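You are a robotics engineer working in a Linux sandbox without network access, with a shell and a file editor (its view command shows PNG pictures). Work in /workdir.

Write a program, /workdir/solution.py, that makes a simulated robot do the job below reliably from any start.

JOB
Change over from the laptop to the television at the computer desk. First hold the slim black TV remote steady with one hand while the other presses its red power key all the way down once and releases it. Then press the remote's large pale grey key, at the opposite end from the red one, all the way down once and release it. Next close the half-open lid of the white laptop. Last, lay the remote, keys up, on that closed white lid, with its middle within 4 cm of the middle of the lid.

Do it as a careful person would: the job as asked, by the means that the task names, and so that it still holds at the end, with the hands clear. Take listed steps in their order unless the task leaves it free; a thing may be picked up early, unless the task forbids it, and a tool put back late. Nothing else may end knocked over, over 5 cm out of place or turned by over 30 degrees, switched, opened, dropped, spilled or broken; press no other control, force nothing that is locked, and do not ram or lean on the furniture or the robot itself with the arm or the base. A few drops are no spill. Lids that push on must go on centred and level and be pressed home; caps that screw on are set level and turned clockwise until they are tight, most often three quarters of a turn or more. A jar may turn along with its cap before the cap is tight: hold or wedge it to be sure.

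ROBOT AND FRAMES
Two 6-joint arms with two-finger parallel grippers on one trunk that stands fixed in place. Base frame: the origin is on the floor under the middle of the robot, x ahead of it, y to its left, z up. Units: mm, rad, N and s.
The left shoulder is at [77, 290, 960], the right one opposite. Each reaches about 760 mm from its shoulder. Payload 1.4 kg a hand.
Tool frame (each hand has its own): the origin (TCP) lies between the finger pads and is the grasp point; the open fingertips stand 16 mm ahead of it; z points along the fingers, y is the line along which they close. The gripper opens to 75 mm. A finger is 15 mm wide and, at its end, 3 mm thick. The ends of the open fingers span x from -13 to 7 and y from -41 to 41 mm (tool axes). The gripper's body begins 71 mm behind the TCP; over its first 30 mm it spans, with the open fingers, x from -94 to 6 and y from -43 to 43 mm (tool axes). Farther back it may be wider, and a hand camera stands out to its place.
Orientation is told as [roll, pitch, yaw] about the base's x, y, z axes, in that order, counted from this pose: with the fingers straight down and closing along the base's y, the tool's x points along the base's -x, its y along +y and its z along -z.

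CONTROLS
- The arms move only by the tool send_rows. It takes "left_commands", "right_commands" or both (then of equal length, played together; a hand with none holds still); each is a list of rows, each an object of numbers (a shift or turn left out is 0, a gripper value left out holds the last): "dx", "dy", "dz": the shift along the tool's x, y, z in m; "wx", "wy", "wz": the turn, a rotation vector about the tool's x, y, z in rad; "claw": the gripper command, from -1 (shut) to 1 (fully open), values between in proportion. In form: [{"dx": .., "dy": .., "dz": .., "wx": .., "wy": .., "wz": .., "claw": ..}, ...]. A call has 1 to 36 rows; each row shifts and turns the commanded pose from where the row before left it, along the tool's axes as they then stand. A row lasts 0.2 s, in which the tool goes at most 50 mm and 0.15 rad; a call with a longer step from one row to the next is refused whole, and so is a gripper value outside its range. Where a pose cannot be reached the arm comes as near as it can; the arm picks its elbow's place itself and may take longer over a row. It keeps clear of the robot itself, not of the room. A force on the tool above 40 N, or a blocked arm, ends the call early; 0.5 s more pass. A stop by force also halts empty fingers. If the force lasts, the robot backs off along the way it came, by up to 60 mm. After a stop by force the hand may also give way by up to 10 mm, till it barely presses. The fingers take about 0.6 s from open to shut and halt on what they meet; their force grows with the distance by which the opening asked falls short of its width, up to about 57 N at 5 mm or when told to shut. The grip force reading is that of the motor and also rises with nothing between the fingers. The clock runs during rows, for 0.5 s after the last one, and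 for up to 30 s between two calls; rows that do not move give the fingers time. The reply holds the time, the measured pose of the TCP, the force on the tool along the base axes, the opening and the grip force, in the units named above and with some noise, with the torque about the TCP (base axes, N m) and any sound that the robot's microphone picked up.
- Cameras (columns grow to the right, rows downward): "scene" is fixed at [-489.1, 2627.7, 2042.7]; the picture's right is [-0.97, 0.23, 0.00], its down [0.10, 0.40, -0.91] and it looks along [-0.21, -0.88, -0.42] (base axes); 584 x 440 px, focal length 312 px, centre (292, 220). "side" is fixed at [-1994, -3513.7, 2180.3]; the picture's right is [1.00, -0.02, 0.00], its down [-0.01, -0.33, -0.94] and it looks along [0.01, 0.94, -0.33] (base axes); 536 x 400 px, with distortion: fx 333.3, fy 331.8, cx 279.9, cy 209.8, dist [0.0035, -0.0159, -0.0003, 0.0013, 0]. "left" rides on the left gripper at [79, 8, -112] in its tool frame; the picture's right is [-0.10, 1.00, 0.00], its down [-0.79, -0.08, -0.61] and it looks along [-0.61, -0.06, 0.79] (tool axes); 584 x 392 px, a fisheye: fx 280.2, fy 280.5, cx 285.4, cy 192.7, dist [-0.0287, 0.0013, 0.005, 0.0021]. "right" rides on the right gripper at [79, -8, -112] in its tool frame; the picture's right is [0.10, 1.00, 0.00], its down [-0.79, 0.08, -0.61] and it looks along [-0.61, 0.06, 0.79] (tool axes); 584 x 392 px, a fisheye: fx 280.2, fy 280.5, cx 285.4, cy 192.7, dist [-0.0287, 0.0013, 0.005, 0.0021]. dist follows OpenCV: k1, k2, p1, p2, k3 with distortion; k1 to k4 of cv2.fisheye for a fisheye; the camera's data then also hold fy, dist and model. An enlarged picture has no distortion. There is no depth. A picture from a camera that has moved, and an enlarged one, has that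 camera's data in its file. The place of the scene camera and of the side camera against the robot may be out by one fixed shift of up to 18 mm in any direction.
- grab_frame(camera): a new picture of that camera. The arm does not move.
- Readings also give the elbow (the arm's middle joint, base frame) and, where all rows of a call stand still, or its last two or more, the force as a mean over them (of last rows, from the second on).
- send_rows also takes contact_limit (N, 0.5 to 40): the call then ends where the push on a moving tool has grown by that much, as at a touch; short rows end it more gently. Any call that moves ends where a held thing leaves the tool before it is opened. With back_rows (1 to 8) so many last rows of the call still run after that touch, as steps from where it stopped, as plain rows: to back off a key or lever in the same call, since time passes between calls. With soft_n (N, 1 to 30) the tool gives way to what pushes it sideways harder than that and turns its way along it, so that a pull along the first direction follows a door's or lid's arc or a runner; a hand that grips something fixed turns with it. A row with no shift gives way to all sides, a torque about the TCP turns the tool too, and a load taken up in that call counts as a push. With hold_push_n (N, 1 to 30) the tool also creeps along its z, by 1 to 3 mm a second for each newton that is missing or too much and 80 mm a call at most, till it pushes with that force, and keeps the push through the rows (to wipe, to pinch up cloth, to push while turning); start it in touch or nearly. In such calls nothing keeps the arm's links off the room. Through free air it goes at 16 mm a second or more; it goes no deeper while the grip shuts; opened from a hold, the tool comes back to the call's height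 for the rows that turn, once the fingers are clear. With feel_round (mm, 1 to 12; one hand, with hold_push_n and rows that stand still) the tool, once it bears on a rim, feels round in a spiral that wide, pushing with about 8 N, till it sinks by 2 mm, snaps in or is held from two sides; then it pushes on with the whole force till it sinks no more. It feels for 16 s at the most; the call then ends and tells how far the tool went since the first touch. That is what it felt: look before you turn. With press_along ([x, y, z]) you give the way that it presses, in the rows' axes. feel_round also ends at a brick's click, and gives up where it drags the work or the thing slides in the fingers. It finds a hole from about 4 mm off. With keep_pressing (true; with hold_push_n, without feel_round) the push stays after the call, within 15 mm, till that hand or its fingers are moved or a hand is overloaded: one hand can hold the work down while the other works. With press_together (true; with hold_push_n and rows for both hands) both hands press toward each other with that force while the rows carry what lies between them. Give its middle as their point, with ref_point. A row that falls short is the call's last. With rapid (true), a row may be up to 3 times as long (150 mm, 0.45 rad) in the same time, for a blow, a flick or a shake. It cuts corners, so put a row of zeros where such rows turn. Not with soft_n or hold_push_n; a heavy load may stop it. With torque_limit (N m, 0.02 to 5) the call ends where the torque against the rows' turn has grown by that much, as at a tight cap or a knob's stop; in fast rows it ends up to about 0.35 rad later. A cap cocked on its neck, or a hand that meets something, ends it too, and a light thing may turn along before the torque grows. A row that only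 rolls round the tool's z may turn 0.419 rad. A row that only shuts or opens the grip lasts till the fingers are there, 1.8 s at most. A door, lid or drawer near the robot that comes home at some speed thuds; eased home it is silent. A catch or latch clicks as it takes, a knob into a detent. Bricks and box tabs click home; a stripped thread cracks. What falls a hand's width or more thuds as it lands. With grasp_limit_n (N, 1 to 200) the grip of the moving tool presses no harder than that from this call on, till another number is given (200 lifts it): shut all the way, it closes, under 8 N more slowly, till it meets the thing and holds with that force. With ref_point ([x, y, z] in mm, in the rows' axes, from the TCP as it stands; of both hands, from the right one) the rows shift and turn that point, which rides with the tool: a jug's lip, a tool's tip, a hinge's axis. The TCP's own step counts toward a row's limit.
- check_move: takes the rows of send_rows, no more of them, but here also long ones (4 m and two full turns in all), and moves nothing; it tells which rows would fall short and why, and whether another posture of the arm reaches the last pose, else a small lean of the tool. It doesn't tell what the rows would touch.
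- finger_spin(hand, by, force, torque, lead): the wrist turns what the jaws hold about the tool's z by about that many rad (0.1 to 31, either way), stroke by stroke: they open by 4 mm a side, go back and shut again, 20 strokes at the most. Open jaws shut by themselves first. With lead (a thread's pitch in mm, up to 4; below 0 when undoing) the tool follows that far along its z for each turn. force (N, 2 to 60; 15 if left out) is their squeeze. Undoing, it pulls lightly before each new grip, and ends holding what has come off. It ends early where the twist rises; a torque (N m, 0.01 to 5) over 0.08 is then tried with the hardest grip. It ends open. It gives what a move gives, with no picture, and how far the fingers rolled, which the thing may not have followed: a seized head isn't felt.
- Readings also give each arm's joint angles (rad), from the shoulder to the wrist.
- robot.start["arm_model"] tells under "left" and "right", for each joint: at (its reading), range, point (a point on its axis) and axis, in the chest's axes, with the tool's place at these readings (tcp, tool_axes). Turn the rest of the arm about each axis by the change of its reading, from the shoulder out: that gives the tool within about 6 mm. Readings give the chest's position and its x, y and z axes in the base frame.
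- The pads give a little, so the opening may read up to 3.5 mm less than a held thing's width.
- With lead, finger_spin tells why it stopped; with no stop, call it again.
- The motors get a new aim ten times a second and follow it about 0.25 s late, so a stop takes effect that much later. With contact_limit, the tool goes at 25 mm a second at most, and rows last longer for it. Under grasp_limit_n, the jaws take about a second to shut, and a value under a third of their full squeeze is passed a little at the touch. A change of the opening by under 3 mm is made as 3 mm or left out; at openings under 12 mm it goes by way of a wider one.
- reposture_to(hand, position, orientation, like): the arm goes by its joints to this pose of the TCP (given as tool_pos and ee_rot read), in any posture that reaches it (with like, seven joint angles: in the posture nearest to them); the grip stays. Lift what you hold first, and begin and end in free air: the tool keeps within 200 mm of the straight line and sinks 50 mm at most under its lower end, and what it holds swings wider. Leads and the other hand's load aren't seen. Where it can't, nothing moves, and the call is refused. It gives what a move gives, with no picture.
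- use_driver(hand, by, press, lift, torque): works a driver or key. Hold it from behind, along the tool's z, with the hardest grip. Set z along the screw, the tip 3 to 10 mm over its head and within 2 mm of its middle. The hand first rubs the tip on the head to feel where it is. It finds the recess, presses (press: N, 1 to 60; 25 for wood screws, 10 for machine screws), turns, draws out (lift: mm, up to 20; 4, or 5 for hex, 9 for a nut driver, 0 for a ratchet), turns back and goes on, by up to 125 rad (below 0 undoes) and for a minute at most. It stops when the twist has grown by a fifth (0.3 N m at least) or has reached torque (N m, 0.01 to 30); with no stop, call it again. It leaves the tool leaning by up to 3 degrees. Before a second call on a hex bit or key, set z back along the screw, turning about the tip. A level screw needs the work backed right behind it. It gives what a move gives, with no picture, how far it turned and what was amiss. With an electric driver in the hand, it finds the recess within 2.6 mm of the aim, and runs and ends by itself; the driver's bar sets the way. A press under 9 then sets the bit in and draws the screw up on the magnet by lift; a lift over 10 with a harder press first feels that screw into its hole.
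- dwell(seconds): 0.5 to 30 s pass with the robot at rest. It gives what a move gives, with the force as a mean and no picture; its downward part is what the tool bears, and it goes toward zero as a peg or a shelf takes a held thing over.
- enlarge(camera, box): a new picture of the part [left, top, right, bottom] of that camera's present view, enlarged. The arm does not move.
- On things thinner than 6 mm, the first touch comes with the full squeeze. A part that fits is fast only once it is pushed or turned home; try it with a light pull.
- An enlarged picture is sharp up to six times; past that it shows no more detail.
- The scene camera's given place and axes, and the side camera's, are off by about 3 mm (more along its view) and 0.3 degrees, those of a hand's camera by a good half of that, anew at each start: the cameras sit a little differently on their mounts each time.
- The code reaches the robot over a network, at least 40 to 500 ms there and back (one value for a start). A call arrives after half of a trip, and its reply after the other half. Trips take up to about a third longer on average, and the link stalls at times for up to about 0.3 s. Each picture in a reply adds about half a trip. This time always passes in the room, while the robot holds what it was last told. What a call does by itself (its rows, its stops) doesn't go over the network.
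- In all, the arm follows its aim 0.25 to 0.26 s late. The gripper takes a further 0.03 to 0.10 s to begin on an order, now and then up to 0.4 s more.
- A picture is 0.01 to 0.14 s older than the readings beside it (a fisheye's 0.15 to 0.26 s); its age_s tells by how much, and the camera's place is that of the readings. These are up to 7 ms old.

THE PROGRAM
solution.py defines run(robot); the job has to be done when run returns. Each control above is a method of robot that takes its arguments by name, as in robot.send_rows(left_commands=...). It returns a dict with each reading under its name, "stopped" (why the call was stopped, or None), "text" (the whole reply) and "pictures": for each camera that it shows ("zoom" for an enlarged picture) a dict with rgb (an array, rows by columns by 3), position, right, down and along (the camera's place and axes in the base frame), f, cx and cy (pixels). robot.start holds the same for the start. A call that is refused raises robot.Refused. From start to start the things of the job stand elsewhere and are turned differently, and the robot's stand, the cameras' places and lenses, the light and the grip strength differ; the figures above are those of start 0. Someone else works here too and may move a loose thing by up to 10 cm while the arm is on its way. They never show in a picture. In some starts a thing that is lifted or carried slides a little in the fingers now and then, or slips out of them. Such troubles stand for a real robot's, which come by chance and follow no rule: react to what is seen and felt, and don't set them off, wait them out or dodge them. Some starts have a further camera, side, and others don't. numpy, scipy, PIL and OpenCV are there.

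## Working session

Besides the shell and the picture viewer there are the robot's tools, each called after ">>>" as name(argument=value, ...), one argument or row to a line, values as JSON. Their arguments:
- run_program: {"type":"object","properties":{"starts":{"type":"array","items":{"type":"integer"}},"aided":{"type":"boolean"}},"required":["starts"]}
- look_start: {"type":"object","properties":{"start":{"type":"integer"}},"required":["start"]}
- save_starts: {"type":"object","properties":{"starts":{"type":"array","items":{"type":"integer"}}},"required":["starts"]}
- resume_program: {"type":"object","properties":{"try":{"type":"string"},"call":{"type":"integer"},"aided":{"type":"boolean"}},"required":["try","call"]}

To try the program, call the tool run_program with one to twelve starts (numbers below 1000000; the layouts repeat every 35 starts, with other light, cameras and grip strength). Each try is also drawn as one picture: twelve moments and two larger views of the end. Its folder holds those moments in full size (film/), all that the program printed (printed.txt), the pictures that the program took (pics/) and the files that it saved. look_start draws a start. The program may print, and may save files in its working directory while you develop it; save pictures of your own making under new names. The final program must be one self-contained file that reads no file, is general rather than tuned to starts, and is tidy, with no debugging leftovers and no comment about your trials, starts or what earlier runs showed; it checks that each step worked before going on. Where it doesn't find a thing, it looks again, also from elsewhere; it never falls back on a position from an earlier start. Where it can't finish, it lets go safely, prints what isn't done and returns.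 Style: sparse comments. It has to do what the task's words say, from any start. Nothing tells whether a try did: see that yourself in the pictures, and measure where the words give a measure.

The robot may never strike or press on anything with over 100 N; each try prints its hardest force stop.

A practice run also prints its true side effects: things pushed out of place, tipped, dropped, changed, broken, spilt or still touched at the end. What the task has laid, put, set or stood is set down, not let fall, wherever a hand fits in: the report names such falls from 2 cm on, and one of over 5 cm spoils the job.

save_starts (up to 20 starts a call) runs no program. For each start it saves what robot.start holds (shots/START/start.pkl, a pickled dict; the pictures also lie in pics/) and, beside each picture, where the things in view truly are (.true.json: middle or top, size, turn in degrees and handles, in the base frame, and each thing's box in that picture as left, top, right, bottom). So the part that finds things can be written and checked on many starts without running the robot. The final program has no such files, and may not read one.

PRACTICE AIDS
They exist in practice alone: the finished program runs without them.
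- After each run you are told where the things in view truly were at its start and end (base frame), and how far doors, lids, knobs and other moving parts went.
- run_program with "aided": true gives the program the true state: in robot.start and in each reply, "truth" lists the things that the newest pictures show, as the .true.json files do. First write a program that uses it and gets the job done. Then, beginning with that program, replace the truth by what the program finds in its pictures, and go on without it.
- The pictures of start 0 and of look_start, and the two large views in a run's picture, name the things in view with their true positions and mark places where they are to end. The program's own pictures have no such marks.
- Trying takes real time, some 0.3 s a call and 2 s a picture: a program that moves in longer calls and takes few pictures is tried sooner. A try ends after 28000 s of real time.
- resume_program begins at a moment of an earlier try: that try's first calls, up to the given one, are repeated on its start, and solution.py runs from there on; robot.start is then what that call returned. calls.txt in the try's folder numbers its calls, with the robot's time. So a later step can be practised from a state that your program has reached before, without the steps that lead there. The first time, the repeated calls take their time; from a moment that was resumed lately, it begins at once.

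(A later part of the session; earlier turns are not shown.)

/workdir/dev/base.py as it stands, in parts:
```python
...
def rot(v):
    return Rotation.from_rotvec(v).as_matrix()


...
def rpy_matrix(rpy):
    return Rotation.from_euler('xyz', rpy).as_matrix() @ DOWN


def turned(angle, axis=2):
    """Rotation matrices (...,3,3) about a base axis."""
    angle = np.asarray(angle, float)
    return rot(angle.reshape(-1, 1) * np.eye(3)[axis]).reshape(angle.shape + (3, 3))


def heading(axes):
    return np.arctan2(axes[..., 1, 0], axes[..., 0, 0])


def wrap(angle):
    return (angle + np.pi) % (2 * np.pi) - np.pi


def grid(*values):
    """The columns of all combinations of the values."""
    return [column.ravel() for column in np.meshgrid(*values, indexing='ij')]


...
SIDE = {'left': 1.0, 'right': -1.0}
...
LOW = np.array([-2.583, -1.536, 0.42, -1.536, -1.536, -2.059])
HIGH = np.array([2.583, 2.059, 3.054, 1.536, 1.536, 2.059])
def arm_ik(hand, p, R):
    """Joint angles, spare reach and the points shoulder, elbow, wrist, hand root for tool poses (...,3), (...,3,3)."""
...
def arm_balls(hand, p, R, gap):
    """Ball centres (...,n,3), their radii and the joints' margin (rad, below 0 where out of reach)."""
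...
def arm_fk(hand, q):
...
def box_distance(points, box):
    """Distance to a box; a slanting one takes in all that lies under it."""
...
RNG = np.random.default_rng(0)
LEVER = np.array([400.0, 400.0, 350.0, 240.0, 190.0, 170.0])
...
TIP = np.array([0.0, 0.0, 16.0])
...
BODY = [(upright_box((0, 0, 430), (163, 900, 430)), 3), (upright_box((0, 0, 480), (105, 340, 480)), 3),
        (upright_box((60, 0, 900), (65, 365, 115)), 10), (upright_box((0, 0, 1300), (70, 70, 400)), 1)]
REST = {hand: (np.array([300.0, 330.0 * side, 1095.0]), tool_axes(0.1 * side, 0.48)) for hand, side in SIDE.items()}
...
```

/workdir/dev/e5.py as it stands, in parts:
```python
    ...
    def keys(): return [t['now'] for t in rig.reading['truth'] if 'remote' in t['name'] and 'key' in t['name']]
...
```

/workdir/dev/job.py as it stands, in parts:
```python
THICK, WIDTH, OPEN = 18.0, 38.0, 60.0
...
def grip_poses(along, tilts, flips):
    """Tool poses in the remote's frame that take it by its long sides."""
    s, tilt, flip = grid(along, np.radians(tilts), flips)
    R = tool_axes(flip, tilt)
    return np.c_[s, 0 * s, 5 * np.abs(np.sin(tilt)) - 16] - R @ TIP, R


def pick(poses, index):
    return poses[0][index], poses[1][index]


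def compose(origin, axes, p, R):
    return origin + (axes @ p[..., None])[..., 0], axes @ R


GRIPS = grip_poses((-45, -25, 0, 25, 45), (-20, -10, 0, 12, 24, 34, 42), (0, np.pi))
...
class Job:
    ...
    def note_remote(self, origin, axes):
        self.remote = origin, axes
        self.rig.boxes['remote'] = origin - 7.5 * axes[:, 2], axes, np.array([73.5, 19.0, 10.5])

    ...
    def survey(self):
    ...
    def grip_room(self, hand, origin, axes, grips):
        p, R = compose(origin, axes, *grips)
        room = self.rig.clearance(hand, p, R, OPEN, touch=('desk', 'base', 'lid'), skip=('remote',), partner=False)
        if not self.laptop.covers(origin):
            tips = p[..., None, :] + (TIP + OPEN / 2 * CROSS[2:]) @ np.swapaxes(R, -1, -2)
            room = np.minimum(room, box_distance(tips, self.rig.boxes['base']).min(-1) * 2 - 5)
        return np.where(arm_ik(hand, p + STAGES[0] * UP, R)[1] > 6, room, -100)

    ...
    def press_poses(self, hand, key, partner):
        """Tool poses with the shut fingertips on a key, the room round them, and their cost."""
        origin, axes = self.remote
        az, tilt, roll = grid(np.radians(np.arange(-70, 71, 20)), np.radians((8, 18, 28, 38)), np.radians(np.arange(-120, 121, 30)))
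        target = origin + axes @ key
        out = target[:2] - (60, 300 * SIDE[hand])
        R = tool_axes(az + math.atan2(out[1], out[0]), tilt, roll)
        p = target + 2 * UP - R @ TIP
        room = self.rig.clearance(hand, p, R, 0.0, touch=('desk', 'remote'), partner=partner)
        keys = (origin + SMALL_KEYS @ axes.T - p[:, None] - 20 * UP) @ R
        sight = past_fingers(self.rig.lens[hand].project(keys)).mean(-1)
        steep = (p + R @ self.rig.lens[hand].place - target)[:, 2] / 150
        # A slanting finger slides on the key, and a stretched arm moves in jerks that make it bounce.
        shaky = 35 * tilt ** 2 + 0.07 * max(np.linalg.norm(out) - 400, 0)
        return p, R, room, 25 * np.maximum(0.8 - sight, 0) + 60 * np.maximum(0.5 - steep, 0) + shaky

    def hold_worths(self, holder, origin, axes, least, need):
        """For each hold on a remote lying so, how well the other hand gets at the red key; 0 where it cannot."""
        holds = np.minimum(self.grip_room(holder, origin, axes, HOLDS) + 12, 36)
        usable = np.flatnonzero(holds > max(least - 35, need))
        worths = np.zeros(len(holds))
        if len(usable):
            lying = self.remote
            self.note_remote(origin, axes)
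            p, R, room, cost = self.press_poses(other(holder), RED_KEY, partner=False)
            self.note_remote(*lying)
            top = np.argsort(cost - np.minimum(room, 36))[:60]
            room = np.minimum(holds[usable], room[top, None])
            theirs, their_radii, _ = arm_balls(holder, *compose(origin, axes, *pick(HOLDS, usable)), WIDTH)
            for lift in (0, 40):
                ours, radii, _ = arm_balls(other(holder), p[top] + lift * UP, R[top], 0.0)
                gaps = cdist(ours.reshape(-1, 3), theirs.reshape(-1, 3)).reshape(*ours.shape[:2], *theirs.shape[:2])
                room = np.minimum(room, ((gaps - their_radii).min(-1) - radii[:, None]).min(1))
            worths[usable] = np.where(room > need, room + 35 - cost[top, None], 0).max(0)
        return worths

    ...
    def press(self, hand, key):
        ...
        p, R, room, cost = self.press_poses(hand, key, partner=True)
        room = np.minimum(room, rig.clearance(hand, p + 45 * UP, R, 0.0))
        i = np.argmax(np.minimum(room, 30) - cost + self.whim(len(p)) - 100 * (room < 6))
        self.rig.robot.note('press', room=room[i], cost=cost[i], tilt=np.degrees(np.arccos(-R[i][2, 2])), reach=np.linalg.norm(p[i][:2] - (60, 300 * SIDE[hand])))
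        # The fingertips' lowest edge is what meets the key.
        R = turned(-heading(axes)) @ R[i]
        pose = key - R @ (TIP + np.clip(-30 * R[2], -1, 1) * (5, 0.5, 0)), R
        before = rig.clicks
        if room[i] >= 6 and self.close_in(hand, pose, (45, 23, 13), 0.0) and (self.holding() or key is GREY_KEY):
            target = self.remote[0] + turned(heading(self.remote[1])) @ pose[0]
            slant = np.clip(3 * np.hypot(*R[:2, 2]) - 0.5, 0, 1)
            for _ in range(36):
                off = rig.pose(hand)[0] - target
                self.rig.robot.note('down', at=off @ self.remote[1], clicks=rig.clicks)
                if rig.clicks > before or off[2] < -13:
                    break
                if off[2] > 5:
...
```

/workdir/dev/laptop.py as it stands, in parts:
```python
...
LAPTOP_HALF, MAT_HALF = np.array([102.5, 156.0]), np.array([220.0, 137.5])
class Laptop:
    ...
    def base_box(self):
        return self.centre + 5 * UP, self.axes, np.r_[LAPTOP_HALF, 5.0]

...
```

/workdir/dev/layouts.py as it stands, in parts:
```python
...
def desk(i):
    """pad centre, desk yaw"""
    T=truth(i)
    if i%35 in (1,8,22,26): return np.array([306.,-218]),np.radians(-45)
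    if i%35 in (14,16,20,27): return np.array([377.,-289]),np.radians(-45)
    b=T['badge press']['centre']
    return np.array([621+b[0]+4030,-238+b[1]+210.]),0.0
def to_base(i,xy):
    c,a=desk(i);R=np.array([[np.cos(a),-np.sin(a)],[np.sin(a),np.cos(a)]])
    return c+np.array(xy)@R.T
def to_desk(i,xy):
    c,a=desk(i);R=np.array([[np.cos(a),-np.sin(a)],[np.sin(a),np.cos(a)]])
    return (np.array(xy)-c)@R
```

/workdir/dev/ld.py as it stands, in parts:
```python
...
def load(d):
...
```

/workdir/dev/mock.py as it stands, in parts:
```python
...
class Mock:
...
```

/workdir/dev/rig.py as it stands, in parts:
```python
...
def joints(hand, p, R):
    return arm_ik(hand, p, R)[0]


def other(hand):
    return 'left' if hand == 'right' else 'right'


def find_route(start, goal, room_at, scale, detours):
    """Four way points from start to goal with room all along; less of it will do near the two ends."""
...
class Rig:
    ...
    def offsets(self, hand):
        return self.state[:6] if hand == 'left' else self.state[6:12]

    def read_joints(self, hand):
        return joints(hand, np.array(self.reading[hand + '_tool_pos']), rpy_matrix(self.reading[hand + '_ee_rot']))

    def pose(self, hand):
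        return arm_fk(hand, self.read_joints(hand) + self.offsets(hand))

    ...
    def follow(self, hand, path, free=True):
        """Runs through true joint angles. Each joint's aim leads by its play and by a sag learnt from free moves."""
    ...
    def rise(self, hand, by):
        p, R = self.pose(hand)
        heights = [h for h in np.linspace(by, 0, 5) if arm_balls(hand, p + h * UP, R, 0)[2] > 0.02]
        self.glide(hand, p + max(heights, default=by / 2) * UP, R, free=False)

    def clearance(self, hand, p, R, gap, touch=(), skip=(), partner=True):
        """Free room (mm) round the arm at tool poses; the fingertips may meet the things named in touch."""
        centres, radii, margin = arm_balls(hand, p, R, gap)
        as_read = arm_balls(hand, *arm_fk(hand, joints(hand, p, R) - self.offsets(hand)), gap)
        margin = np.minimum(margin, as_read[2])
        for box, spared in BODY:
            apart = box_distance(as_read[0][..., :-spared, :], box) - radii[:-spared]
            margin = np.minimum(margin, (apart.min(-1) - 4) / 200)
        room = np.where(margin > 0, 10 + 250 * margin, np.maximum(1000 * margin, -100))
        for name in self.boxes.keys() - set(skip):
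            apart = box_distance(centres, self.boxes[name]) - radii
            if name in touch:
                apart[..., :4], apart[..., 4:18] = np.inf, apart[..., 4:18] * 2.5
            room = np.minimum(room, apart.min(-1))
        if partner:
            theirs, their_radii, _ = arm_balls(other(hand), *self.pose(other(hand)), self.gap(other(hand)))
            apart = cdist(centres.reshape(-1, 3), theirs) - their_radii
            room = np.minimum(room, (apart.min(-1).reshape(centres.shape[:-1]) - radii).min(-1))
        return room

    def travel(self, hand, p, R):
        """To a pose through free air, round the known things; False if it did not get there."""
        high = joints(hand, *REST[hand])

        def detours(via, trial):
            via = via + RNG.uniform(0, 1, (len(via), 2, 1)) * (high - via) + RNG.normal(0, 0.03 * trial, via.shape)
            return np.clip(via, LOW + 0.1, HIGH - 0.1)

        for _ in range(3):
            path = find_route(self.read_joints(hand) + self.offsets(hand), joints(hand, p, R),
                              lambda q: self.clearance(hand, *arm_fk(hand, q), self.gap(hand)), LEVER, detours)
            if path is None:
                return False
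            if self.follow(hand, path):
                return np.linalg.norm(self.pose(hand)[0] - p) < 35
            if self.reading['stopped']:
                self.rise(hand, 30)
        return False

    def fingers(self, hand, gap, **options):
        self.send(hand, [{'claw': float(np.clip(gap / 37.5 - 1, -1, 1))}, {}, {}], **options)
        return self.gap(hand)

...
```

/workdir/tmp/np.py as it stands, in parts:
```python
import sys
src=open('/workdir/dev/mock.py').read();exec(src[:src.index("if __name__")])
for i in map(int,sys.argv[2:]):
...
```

```bash
cd /workdir && cat > tmp/lag.py <<'EOF'
import pickle,sys
for _f in ('base','cam'): exec(open(f'/workdir/dev/{_f}.py').read())
np.set_printoptions(precision=2,suppress=True,linewidth=200)
def series(run,hand='right'):
    L=pickle.load(open(f'/workdir/runs/{run}/log.pkl','rb'))
    rd=lambda r,h:(np.array(r[h+'_tool_pos']),rpy_matrix(r[h+'_ee_rot']))
    aim=rd(L[0][2],hand);n=0;out=[]
    for name,kw,r in L[1:]:
        if name=='note': continue
        n+=1
        if name!='send_rows' or hand+'_commands' not in kw: continue
        p,R=aim
        for w in kw[hand+'_commands']:
            p=p+R@np.array([w.get(k,0) for k in('dx','dy','dz')])*1000;R=R@rot(np.array([w.get(k,0) for k in('wx','wy','wz')]))
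        aim=(p,R)
        if r['stopped']: aim=rd(r,hand)
        q=arm_ik(hand,*rd(r,hand))[0];P,A=rd(r,hand)
        key=[t.get('now') for t in r.get('truth') or [] if t['name']=='tv remote power key']
        out.append((n,len(kw[hand+'_commands']),arm_ik(hand,*aim)[0],q,P+A@TIP,r['text'].count('click'),key[0] if key else None,np.array(r[hand+'_force'])))
    return out
if __name__=='__main__':
    S=series(sys.argv[1]);a,b=int(sys.argv[2]),int(sys.argv[3]);prev=None
    for s in S:
        if a<=s[0]<=b and prev: print(s[0],s[1],'daim',np.degrees(s[2]-prev[2])[:5],'dq',np.degrees(s[3]-prev[3])[:5],'lag',np.degrees(s[2]-s[3])[:5],'dtip',(s[4]-prev[4]).round(1),s[5] or '',s[6],s[7][2])
        prev=s
EOF
python3 tmp/lag.py 030_start88 64 80; python3 - <<'EOF'
exec(open('/workdir/tmp/lag.py').read().split("if __name__")[0])
S=series('027_start12')
print([s[0] for s in S if s[5] and s[6] is not None and s[6]<0.6 and s[1]==2])
EOF
```

```text
64 4 daim [-0.    4.33 -3.   -1.32  0.09] dq [ 0.04  4.3  -2.91 -1.41  0.19] lag [ 0.1   0.81 -0.39 -0.31  0.31] dtip [  7.6   1.  -24.2]  None 0.9
66 3 daim [-0.38  0.46  2.09 -1.76  0.03] dq [-0.13  0.55  2.01 -1.71  0.03] lag [-0.14  0.73 -0.31 -0.35  0.31] dtip [ -3.8  -1.5 -13.6]  None 0.8
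67 2 daim [ 0.   -0.02 -1.25 -0.02  0.02] dq [-0.04  0.3  -1.84  0.1   0.03] lag [-0.1   0.41  0.29 -0.47  0.3 ] dtip [7.7 0.4 5.7]  None 1.2
68 2 daim [ 0.   -1.31  1.38  0.14 -0.  ] dq [ 0.01 -0.26  2.73 -0.69 -0.04] lag [-0.11 -0.63 -1.06  0.36  0.34] dtip [-9.6 -0.7 -9.8]  None -1.6
69 3 daim [ 0.   -0.02 -1.45  0.73  0.02] dq [-0.03 -0.4  -2.24  0.84  0.1 ] lag [-0.07 -0.25 -0.27  0.26  0.27] dtip [ 8.7  0.4 13.4]  None -0.7
70 2 daim [ 0.03 -0.5   1.45 -0.96 -0.01] dq [ 0.03  0.13  0.58 -0.29 -0.07] lag [-0.07 -0.88  0.6  -0.41  0.33] dtip [-2.  -0.1 -3.8]  None 0.1
71 2 daim [ 0.03 -0.05  0.56 -0.52 -0.01] dq [ 0.06  0.11  0.27 -0.28 -0.  ] lag [-0.1  -1.04  0.89 -0.65  0.33] dtip [-0.5  0.5 -2.1]  None 0.7
72 2 daim [ 0.    0.06  0.34 -0.4  -0.  ] dq [-0.01  0.04  0.5  -0.42  0.01] lag [-0.09 -1.02  0.72 -0.63  0.32] dtip [-0.7 -0.1 -2.5]  None -1.5
73 2 daim [ 0.01  0.22  0.03 -0.25 -0.  ] dq [-0.04 -0.    0.02 -0.01  0.01] lag [-0.04 -0.8   0.73 -0.87  0.31] dtip [ 0.  -0.4 -0.1]  None -0.4
74 2 daim [ 0.03  0.22  0.02 -0.25 -0.01] dq [ 0.05 -0.06 -0.01 -0.16  0.04] lag [-0.06 -0.52  0.76 -0.96  0.26] dtip [0.9 0.6 0.6]  None -0.1
75 2 daim [-0.    0.05  0.36 -0.41  0.  ] dq [-0.05  0.12 -0.24 -0.28  0.03] lag [-0.02 -0.58  1.36 -1.09  0.23] dtip [ 2.1 -0.2  0.1]  None 0.3
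76 2 daim [ 0.01 -0.36  1.18 -0.82 -0.  ] dq [ 0.06 -0.12  1.63 -1.24 -0.11] lag [-0.06 -0.83  0.91 -0.67  0.34] dtip [-2.4  0.1 -6.2]  None 0.6
77 2 daim [ 0.    0.13  0.18 -0.28 -0.02] dq [-0.03 -0.09  0.29 -0.31 -0.  ] lag [-0.03 -0.62  0.81 -0.65  0.32] dtip [ 0.2 -0.3 -0.5]  None 0.7
78 2 daim [ 0.    0.12  0.2  -0.29 -0.02] dq [ 0.   -0.17  0.42 -0.3   0.12] lag [-0.03 -0.33  0.58 -0.63  0.18] dtip [-0.3  0.3 -0.3] 1 None 0.6
79 9 daim [-0.    1.44  0.73  0.2  -1.5 ] dq [-0.01 -0.33  1.11 -1.01 -0.2 ] lag [-0.02  1.44  0.2   0.57 -1.12] dtip [-0.  -0.6 -2.1] 1 None 4.2
80 5 daim [ 0.01 -3.04 -4.22  4.86  1.48] dq [ 0.06 -0.67 -3.89  5.56  0.11] lag [-0.07 -0.93 -0.13 -0.13  0.25] dtip [-3.1  0.7 22.8]  None -2.5
[225, 255, 350, 694, 728, 1089]
```

```bash
cd /workdir && python3 - <<'EOF'
s=open('dev/rig.py').read()
old=s[s.index("    def clearance("):s.index("        for name in self.boxes.keys()")]
new='''    def margin(self, hand, p, R, gap):
        """How far (rad) the arm at tool poses is from its limits and from the robot's body; below 0 where it cannot go."""
        centres, radii, margin = arm_balls(hand, *arm_fk(hand, joints(hand, p, R) - self.offsets(hand)), gap)
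        for box, spared in BODY:
            apart = box_distance(centres[..., :-spared, :], box) - radii[:-spared]
            margin = np.minimum(margin, (apart.min(-1) - 4) / 200)
        return margin

    def clearance(self, hand, p, R, gap, touch=(), skip=(), partner=True, leeway=0.0):
        """Free room (mm) round the arm at tool poses; the fingertips may meet the things named in touch."""
        centres, radii, margin = arm_balls(hand, p, R, gap)
        margin = np.minimum(margin, self.margin(hand, p, R, gap)) + leeway
        room = np.where(margin > 0, 10 + 250 * margin, np.maximum(1000 * margin, -100))
'''
s=s.replace(old,new)
old=s[s.index("        for _ in range(3):\n            path = find_route"):s.index("            if path is None:\n                return False\n            if self.follow")]
new='''        for _ in range(3):
            here, gap = self.pose(hand), self.gap(hand)
            leeway = max(0.01 - min(self.margin(hand, *here, gap), arm_balls(hand, *here, gap)[2]), 0)
            path = find_route(self.read_joints(hand) + self.offsets(hand), joints(hand, p, R),
                              lambda q: self.clearance(hand, *arm_fk(hand, q), gap, leeway=leeway), LEVER, detours)
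'''
s=s.replace(old,new)
open('dev/rig.py','w').write(s)
EOF
sed -n '/def find_route/,/^class Rig/p' dev/rig.py
```

```text
def find_route(start, goal, room_at, scale, detours):
    """Four way points from start to goal with room all along; less of it will do near the two ends."""
    ends = room_at(np.array([start, goal]))
    t = np.linspace(0, 1, 13)[1:, None]

    def spare(routes):
        states = (routes[:, :-1, None] + t * np.diff(routes, axis=1)[:, :, None]).reshape(len(routes), -1, len(start))
        away = [np.linalg.norm((states - state) * scale, axis=-1) for state in (start, goal)]
        need = [np.minimum(end + far, max(end, 0) + 0.1 * far) - 4 for end, far in zip(ends, away)]
        return (room_at(states) - np.minimum(np.minimum(*need), 35.0)).min(-1)

    best = np.linspace(start, goal, 4)
    room = spare(best[None])[0]
    for trial in range(14):
        if room >= 0:
            break
        via = detours(start + np.sort(RNG.uniform(0, 1, (40, 2, 1)), axis=1) * (goal - start), trial)
        routes = np.concatenate([np.tile(start, (40, 1, 1)), via, np.tile(goal, (40, 1, 1))], 1)
        rooms = spare(routes)
        i = np.argmax(np.minimum(rooms, 0) * 50 - np.linalg.norm(np.diff(routes, axis=1) * scale, axis=-1).sum(1))
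        if rooms[i] > room:
            best, room = routes[i], rooms[i]
    steps = [2 + int(np.linalg.norm((b - a) * scale) / 22) for a, b in zip(best[:-1], best[1:])]
    path = np.concatenate([np.linspace(a, b, n)[1:] for a, b, n in zip(best[:-1], best[1:], steps)])
    return path if room > -20 and room_at(path).min() > min(ends[0], 12) - 7 else None


class Rig:
```

```bash
cd /workdir && python3 - <<'EOF'
s=open('dev/rig.py').read()
old=s[s.index("    def margin("):s.index("    def fingers(")]
new='''    def margin(self, hand, p, R, gap):
        """How far (rad) the arm at tool poses is from its limits and from the robot's body; below 0 where it cannot go."""
        centres, radii, margin = arm_balls(hand, *arm_fk(hand, joints(hand, p, R) - self.offsets(hand)), gap)
        for box, spared in BODY:
            apart = box_distance(centres[..., :-spared, :], box) - radii[:-spared]
            margin = np.minimum(margin, (apart.min(-1) - 4) / 200)
        return np.minimum(margin, arm_balls(hand, p, R, gap)[2])

    def room(self, hand, p, R, gap, touch=(), skip=(), partner=True):
        """Free room (mm) round the arm at tool poses; the fingertips may meet the things named in touch."""
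        centres, radii, _ = arm_balls(hand, p, R, gap)
        room = np.inf
        for name in self.boxes.keys() - set(skip):
            apart = box_distance(centres, self.boxes[name]) - radii
            if name in touch:
                apart[..., :4], apart[..., 4:18] = np.inf, apart[..., 4:18] * 2.5
            room = np.minimum(room, apart.min(-1))
        if partner:
            theirs, their_radii, _ = arm_balls(other(hand), *self.pose(other(hand)), self.gap(other(hand)))
            apart = cdist(centres.reshape(-1, 3), theirs) - their_radii
            room = np.minimum(room, (apart.min(-1).reshape(centres.shape[:-1]) - radii).min(-1))
        return room

    def clearance(self, hand, p, R, gap, **options):
        """The free room, counted as less where the arm is near its limits."""
        margin = self.margin(hand, p, R, gap)
        ease = np.where(margin > 0, 10 + 250 * margin, np.maximum(1000 * margin, -100))
        return np.minimum(self.room(hand, p, R, gap, **options), ease)

    def travel(self, hand, p, R):
        """To a pose through free air, round the known things; False if it did not get there."""
        high, gap = joints(hand, *REST[hand]), self.gap(hand)

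        def detours(via, trial):
            via = via + RNG.uniform(0, 1, (len(via), 2, 1)) * (high - via) + RNG.normal(0, 0.03 * trial, via.shape)
            return np.clip(via, LOW + 0.1, HIGH - 0.1)

        def room_at(q):
            poses = arm_fk(hand, q)
            return np.minimum(self.room(hand, *poses, gap), 35 + 1000 * (self.margin(hand, *poses, gap) - least))

        for _ in range(3):
            first, last = self.margin(hand, *self.pose(hand), gap), self.margin(hand, p, R, gap)
            least = min(first, last, 0.03)
            path = find_route(self.read_joints(hand) + self.offsets(hand), joints(hand, p, R), room_at, LEVER, detours)
            if path is None or last < -0.01:
                return False
            if self.follow(hand, path):
                return np.linalg.norm(self.pose(hand)[0] - p) < 35
            if self.reading['stopped']:
                self.rise(hand, 30)
        return False

'''
s=s.replace(old,new)
s=s.replace("""    return path if room > -20 and room_at(path).min() > min(ends[0], 12) - 7 else None
""","""    least = np.minimum(ends[0] + 0.3 * np.linalg.norm((path - start) * scale, axis=-1), 12) - 7
    return path if room > -20 and (room_at(path) > np.minimum(least, max(ends[0] - 7, 5))).all() else None
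""")
s=s.replace("""    least = np.minimum(ends[0] + 0.3 * np.linalg.norm((path - start) * scale, axis=-1), 12) - 7
    return path if room > -20 and (room_at(path) > np.minimum(least, max(ends[0] - 7, 5))).all() else None
""","""    least = np.minimum(ends[0] + 0.15 * np.linalg.norm((path - start) * scale, axis=-1), 12) - 7
    return path if room > -20 and (room_at(path) > least).all() else None
""")
open('dev/rig.py','w').write(s)
s=open('dev/job.py').read()
s=s.replace("(45, 23, 13)","(45, 26, 16)")
s=s.replace("shaky = 35 * tilt ** 2 + 0.07","shaky = 60 * tilt ** 2 + 0.09")
open('dev/job.py','w').write(s)
EOF
grep -n "clearance(" dev/job.py | cut -c1-170; grep -n "36\b" dev/job.py | cut -c1-150; python3 dev/mock.py 0 3 7 9 12 18 21 | cut -c1-200
```

```text
80:        room = self.rig.clearance(hand, p, R, self.rig.gap(hand))
194:        room = self.rig.clearance(hand, p, R, OPEN, touch=('desk', 'base', 'lid'), skip=('remote',), partner=False)
238:        room = self.rig.clearance(hand, *compose(origin, axes, *grip), WIDTH, touch=('desk', 'base', 'lid'), skip=('remote',))
316:        room = self.rig.clearance(hand, p, R, 0.0, touch=('desk', 'remote'), partner=partner)
407:        room = np.minimum(room, rig.clearance(hand, p + 45 * UP, R, 0.0))
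469:        room = rig.clearance(hand, laptop.on_lid(r, u, laptop.angle, 45) - R @ TIP, R, 0.0, partner=False)
473:            room = np.minimum(room, rig.clearance(hand, p, R, 0.0, touch=('lid', 'base', 'desk'), partner=False))
326:        holds = np.minimum(self.grip_room(holder, origin, axes, HOLDS) + 12, 36)
334:            top = np.argsort(cost - np.minimum(room, 36))[:60]
417:            for _ in range(36):
3 off 3 r/r1 g/r0  plan 44r10 55l01 pr 37@18/506 36@8/462 lid [('l', 20)] lay [('r', 53, 0)] m44 b70 a37 j5 w52 l10 r42 103 34 21s
7 off 1 r/r1 g/r0  plan 54r10 63l01 pr 31@8/440 46@8/478 lid [('l', 28)] lay [('l', 52, 0)] m57 b113 a33 j4 w126 l16 r44 102 33 11s
9 off 3 r/l1 g/r0  plan 38l10 47r01 pr 36@18/587 35@8/500 lid [('l', 31)] lay [('l', 40, 0)] m91 b159 a37 j3 w122 l18 r33 101 31 12s
12 off 3 r/l1 g/r0  plan 12r10 32r01 pr 32@28/613 34@8/501 lid [('l', 29)] lay [('l', 41, 0)] m67 b97 a32 j4 w116 l26 r57 98 32 13s
18 off 3 r/r1 g/r0  plan 39r10 50l01 pr 31@18/506 31@8/461 lid [('l', 31)] lay [('r', 55, 0)] m44 b70 a31 j3 w122 l14 r52 102 32 19s
21 off 3 r/r1 g/r0  plan 48r10 60l01 pr 31@8/458 35@8/416 lid [('l', 31)] lay [('r', 55, 0)] m34 b47 a32 j5 w93 l13 r49 102 33 16s
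```

```bash
cd /workdir && python3 - <<'EOF'
s=open('dev/job.py').read()
s=s.replace("max(least - 35, need)","max(least - 65, need)").replace("room + 35 - cost[top, None]","room + 65 - cost[top, None]")
open('dev/job.py','w').write(s)
EOF
cat > tmp/disp.py <<'EOF'
import pickle,glob
for _f in ('base','layouts'): exec(open(f'/workdir/dev/{_f}.py').read())
np.set_printoptions(precision=0,suppress=True)
for d in sorted(glob.glob('/workdir/runs/0[123]*')):
    try: L=pickle.load(open(d+'/log.pkl','rb'))
    except Exception: continue
    s=int(d.split('start')[1]);last=None;n=0;held=False;ever=False
    for name,kw,r in L:
        if name!='note':
            n+=name!='start'
            if name=='send_rows':
                held=any(30<r[h+'_finger_gap']<44 for h in SIDE);ever|=held
            continue
        if kw=='spot' and r.get('pose') is not None:
            o,A=r['pose'][-2:]
            if last is not None and not ever and np.linalg.norm((o-last[0])[:2])>42: print(d[-12:],last[2],n,to_desk(s,last[0][None,:2])[0],to_desk(s,o[None,:2])[0],np.linalg.norm(o-last[0]).round(),'turn',np.degrees(wrap(heading(A)-heading(last[1]))).round(),'hd',np.degrees(heading(A)-desk(s)[1]).round())
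            last=o,A,n;ever=held
EOF
python3 tmp/disp.py
```

```text
/019_start41 3 15 [ -8. 103.] [-45.  78.] 47.0 turn -3.0 hd 4.0
/019_start44 14 24 [-94.  10.] [-115.  -35.] 61.0 turn -4.0 hd -54.0
/020_start44 14 24 [-94.  11.] [-116.  -35.] 62.0 turn -4.0 hd -54.0
/020_start44 29 34 [-121.  -39.] [-109.   36.] 76.0 turn -1.0 hd -57.0
/021_start44 14 24 [-94.  11.] [-115.  -35.] 61.0 turn -4.0 hd -54.0
/021_start44 29 32 [-121.  -39.] [-111.   16.] 56.0 turn -2.0 hd -58.0
/022_start41 3 15 [ -8. 103.] [-44.  78.] 47.0 turn -3.0 hd 4.0
/022_start41 30 32 [-23. 102.] [-76.  70.] 61.0 turn 4.0 hd 9.0
/022_start44 14 24 [-94.  11.] [-115.  -35.] 61.0 turn -4.0 hd -54.0
/023_start12 21 26 [-104.   76.] [-152.   48.] 56.0 turn 0.0 hd 25.0
/023_start13 31 42 [-83.  59.] [-161.   12.] 91.0 turn 3.0 hd -71.0
/023_start36 51 61 [-125.  100.] [-27.  79.] 101.0 turn 0.0 hd -6.0
/023_start41 3 16 [ -8. 103.] [-44.  78.] 47.0 turn -3.0 hd 4.0
/023_start41 26 31 [-25.  97.] [-77.  69.] 59.0 turn 1.0 hd 6.0
s/023_start8 27 29 [-99.  91.] [-83.  41.] 53.0 turn 0.0 hd -26.0
/024_start41 3 14 [ -7. 103.] [-43.  78.] 47.0 turn -3.0 hd 4.0
/025_start41 3 15 [ -8. 103.] [-44.  78.] 47.0 turn -3.0 hd 4.0
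/026_start13 31 33 [-81.  58.] [-141.   36.] 63.0 turn 0.0 hd -74.0
/026_start50 22 27 [-120.   68.] [-129.   15.] 54.0 turn 2.0 hd 46.0
/027_start41 3 15 [ -8. 103.] [-45.  78.] 47.0 turn -3.0 hd 4.0
/027_start50 22 27 [-120.   69.] [-121.   20.] 49.0 turn 2.0 hd 47.0
/028_start79 13 23 [-97.  12.] [-117.  -38.] 65.0 turn -5.0 hd -54.0
/028_start79 51 56 [-179.  -16.] [-150.  -67.] 58.0 turn 1.0 hd -89.0
/028_start84 22 27 [-56.  62.] [-10.  56.] 46.0 turn -0.0 hd 26.0
/029_start74 27 30 [-136.   13.] [-140.  -47.] 60.0 turn -6.0 hd -36.0
/029_start77 48 61 [-186.  -53.] [-96.  -4.] 102.0 turn -1.0 hd 90.0
/029_start82 3 6 [-113.   93.] [-99.  52.] 44.0 turn 0.0 hd 25.0
/029_start82 122 128 [-180.    9.] [-197.  -67.] 78.0 turn -0.0 hd -91.0
/029_start86 46 51 [-123.   20.] [-96. -59.] 84.0 turn 0.0 hd 95.0
/030_start81 22 27 [-62.  90.] [-123.   38.] 80.0 turn 6.0 hd 14.0
/030_start85 88 90 [-146.   24.] [-121.   68.] 51.0 turn -1.0 hd 118.0
/030_start89 22 27 [-115.   97.] [-80.  59.] 52.0 turn -1.0 hd -2.0
```

```bash
cd /workdir; cat > tmp/sweep.py <<'EOF'
import sys
src=open('/workdir/dev/mock.py').read();exec(src[:src.index("if __name__")])
g=np.random.default_rng(int(sys.argv[1]));N=int(sys.argv[2])
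for i in map(int,sys.argv[3:]):
    m=Mock(i);job=Job(m);job.survey();o0,A=job.remote;c,ma=job.mat;out=[]
    while len(out)<N:
        d=g.uniform(-100,100,2);o=o0+np.r_[d,0];b=o+np.stack(grid(np.linspace(-73,73,9),(-19.,19.),[-9.]),-1)@A.T
        if not(45<np.linalg.norm(d)<100 and min(box_distance(b,x).min() for x in list(m.obst.values())+[m.lap.base_box()])>15 and (np.abs((b-c)@ma)[:,:2]<MAT_HALF+5).all()): continue
        job.note_remote(o,A)
        best=max(job.grip_room(h,o,turned(heading(A)),GRIPS).max() for h in SIDE)
        out.append('%d'%min(best,30) if best>4 else '[%d at %s hd %d]'%(best,to_desk(i,o[None,:2])[0].round(),np.degrees(wrap(heading(A)-desk(i)[1]))))
    print(i,*out,flush=True)
EOF
python3 tmp/sweep.py 1 14 $(seq 0 2 34) > tmp/s0.txt & python3 tmp/sweep.py 2 14 $(seq 1 2 34) > tmp/s1.txt; wait; sort -n tmp/s0.txt tmp/s1.txt | cut -c1-330
```

```text
0 30 30 30 30 23 28 30 30 30 30 30 30 30 30
1 30 30 [3 at [-71.   7.] hd 35] [0 at [-55.   6.] hd 35] 8 30 30 30 12 30 22 9 30 9
2 30 30 30 30 30 30 30 30 30 30 30 30 30 30
3 30 30 30 30 30 30 30 30 30 30 30 30 30 30
4 30 30 30 30 30 30 30 30 30 30 30 30 30 30
5 30 30 30 30 30 23 30 30 30 30 30 30 30 30
6 30 30 30 30 30 30 30 30 30 30 30 30 30 30
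7 30 30 30 30 30 30 30 30 30 30 30 30 30 30
8 30 30 30 30 30 30 30 30 30 16 30 16 30 30
9 30 28 11 30 13 30 28 30 30 30 [0 at [-92.  60.] hd -54] 28 30 [0 at [-74.  63.] hd -54]
10 20 30 30 30 30 30 22 30 12 29 30 30 30 30
11 30 30 30 30 30 30 30 30 30 30 30 30 30 30
12 30 30 30 30 30 30 30 23 30 30 30 30 30 30
13 30 30 30 30 30 30 30 30 30 30 30 30 30 30
14 30 27 30 30 23 30 30 30 30 30 30 28 30 30
15 30 30 30 30 30 30 30 30 30 30 30 30 30 27
16 30 30 30 27 30 30 30 30 30 30 30 30 30 30
17 30 30 30 30 30 30 30 30 30 30 30 30 30 30
18 30 24 30 30 30 30 30 30 30 30 30 30 30 30
19 30 30 30 30 30 30 30 30 30 30 30 30 30 30
20 25 19 30 29 24 30 30 30 29 28 30 30 30 30
21 30 30 30 30 30 30 30 30 30 30 30 30 30 30
22 30 30 7 30 16 29 30 30 30 30 30 30 30 30
23 30 30 30 30 30 30 30 30 30 30 30 30 30 30
24 30 30 30 30 30 30 30 30 30 30 30 30 30 30
25 30 30 30 30 30 30 30 30 30 30 30 30 30 30
26 10 16 15 30 14 30 30 30 14 30 24 30 30 21
27 30 30 30 30 30 30 30 30 30 30 30 30 30 30
28 30 30 17 18 30 30 30 30 20 24 30 30 30 30
29 30 30 30 30 30 30 30 30 30 30 30 30 30 30
30 27 30 30 30 30 30 30 30 30 30 30 30 30 30
31 30 30 30 30 30 30 30 30 30 30 30 30 30 30
32 30 30 30 30 30 30 30 30 30 30 30 30 30 30
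33 30 30 30 30 30 30 30 30 30 30 30 30 30 30
34 26 30 30 30 30 30 30 30 30 30 30 30 30 30
```

```bash
cd /workdir && cat > tmp/np.py <<'EOF'
import sys
src=open('/workdir/dev/mock.py').read();exec(src[:src.index("if __name__")])
G2=grip_poses((-58,-45, -25, 0, 25, 45,58), (-42,-32,-20, -10, 0, 12, 24, 34, 42,52), (0, np.pi))
for i,xy in ((1,(-71,7)),(1,(-55,6)),(9,(-92,60)),(9,(-74,63)),(9,(-50,60)),(26,(-60,20)),(22,(-60,10))):
    m=Mock(i);job=Job(m);job.survey();o,A=job.remote;o=np.r_[to_base(i,xy),760];job.note_remote(o,A)
    print(i,o,np.degrees(heading(A)))
    for h in SIDE:
      for G in (GRIPS,G2):
        r=job.grip_room(h,o,turned(heading(A)),G)
        j=r.argmax();p,R=compose(o,turned(heading(A)),*pick(G,j));print('  ',h,r.max().round(),G[0][j],np.degrees(np.arccos(-R[2,2])).round(),'margin %.3f'%job.rig.margin(h,p,R,OPEN),{k:round(float(job.rig.room(h,p,R,OPEN,touch=('desk','base','lid'),skip=set(job.rig.boxes)-{k},partner=False))) for k in ('desk','mouse','lid','back')})
EOF
python3 tmp/np.py
```

```text
1 [ 260.7 -162.8  760. ] -9.999702975747532
   left -5.0 [-25.   0.   0.] 0.0 margin -0.005 {'desk': 70, 'mouse': 4, 'lid': 200, 'back': 22}
   left 6.0 [51.5  0.   0.7] 24.0 margin 0.035 {'desk': 72, 'mouse': 6, 'lid': 210, 'back': 13}
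   right 3.0 [41.7  0.   0.7] 12.0 margin 0.067 {'desk': 73, 'mouse': 3, 'lid': 193, 'back': 9}
   right 6.0 [51.5  0.   0.7] 24.0 margin 0.021 {'desk': 72, 'mouse': 6, 'lid': 205, 'back': 13}
1 [ 271.4 -174.9  760. ] -9.999702975747532
   left -1.0 [38.5  0.   0.7] 24.0 margin 0.024 {'desk': 72, 'mouse': -1, 'lid': 206, 'back': 8}
   left 2.0 [49.1  0.   0.1] 34.0 margin 0.017 {'desk': 56, 'mouse': 2, 'lid': 220, 'back': 11}
   right -1.0 [38.5  0.   0.7] 24.0 margin 0.010 {'desk': 72, 'mouse': -1, 'lid': 215, 'back': 8}
   right 2.0 [49.1  0.   0.1] 34.0 margin 0.003 {'desk': 56, 'mouse': 2, 'lid': 223, 'back': 11}
9 [629. -28. 760.] -53.999999999999986
   left 0.0 [-35.7   0.   -0.8] 42.0 margin 0.157 {'desk': 36, 'mouse': 115, 'lid': 0, 'back': 121}
   left 2.0 [12.4  0.  -2.2] 52.0 margin 0.087 {'desk': 10, 'mouse': 70, 'lid': 38, 'back': 102}
   right -100.0 [-39.5   0.    0.7] 20.0 margin -0.794 {'desk': 38, 'mouse': 19, 'lid': 100, 'back': 26}
   right -100.0 [-47.3   0.   -0.8] 42.0 margin -0.963 {'desk': -42, 'mouse': -1, 'lid': 141, 'back': 3}
9 [647. -25. 760.] -53.999999999999986
   left -0.0 [-35.7   0.   -0.8] 42.0 margin 0.055 {'desk': 36, 'mouse': 110, 'lid': 0, 'back': 103}
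   left 2.0 [-12.6   0.   -2.2] 52.0 margin 0.130 {'desk': 10, 'mouse': 87, 'lid': 16, 'back': 99}
   right -100.0 [-39.5   0.    0.7] 20.0 margin -0.914 {'desk': 38, 'mouse': 14, 'lid': 99, 'back': 9}
   right -100.0 [-47.3   0.   -0.8] 42.0 margin -1.085 {'desk': -42, 'mouse': -10, 'lid': 141, 'back': -15}
9 [671. -28. 760.] -53.999999999999986
   left -100.0 [-39.5   0.    0.7] 20.0 margin -1.587 {'desk': 38, 'mouse': 1, 'lid': 54, 'back': -11}
   left 0.0 [-37.6   0.   -2.2] 52.0 margin 0.114 {'desk': 10, 'mouse': 93, 'lid': 0, 'back': 91}
   right -100.0 [-39.5   0.    0.7] 20.0 margin -1.061 {'desk': 38, 'mouse': 1, 'lid': 105, 'back': -16}
   right -100.0 [-47.3   0.   -0.8] 42.0 margin -1.238 {'desk': -42, 'mouse': -14, 'lid': 147, 'back': -39}
26 [ 277.7 -161.4  760. ] -45.000000000000014
   left 18.0 [-6.5  0.   0.7] 24.0 margin 0.033 {'desk': 72, 'mouse': 20, 'lid': 285, 'back': 61}
   left 18.0 [-6.5  0.   0.7] 24.0 margin 0.033 {'desk': 72, 'mouse': 20, 'lid': 285, 'back': 61}
   right 17.0 [0. 0. 0.] 0.0 margin 0.026 {'desk': 70, 'mouse': 24, 'lid': 233, 'back': 31}
   right 17.0 [-47.3  -0.   -0.8] 42.0 margin 0.052 {'desk': 36, 'mouse': 23, 'lid': 228, 'back': 17}
22 [ 270.6 -168.5  760. ] -45.0
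   left 16.0 [-45.   0.   0.] 0.0 margin 0.054 {'desk': 70, 'mouse': 16, 'lid': 199, 'back': 27}
   left 16.0 [-58.   0.   0.] 0.0 margin 0.022 {'desk': 70, 'mouse': 18, 'lid': 205, 'back': 41}
   right 14.0 [-45.   0.   0.] 0.0 margin 0.016 {'desk': 70, 'mouse': 16, 'lid': 182, 'back': 69}
   right 14.0 [-45.   0.   0.] 0.0 margin 0.016 {'desk': 70, 'mouse': 16, 'lid': 182, 'back': 69}
```

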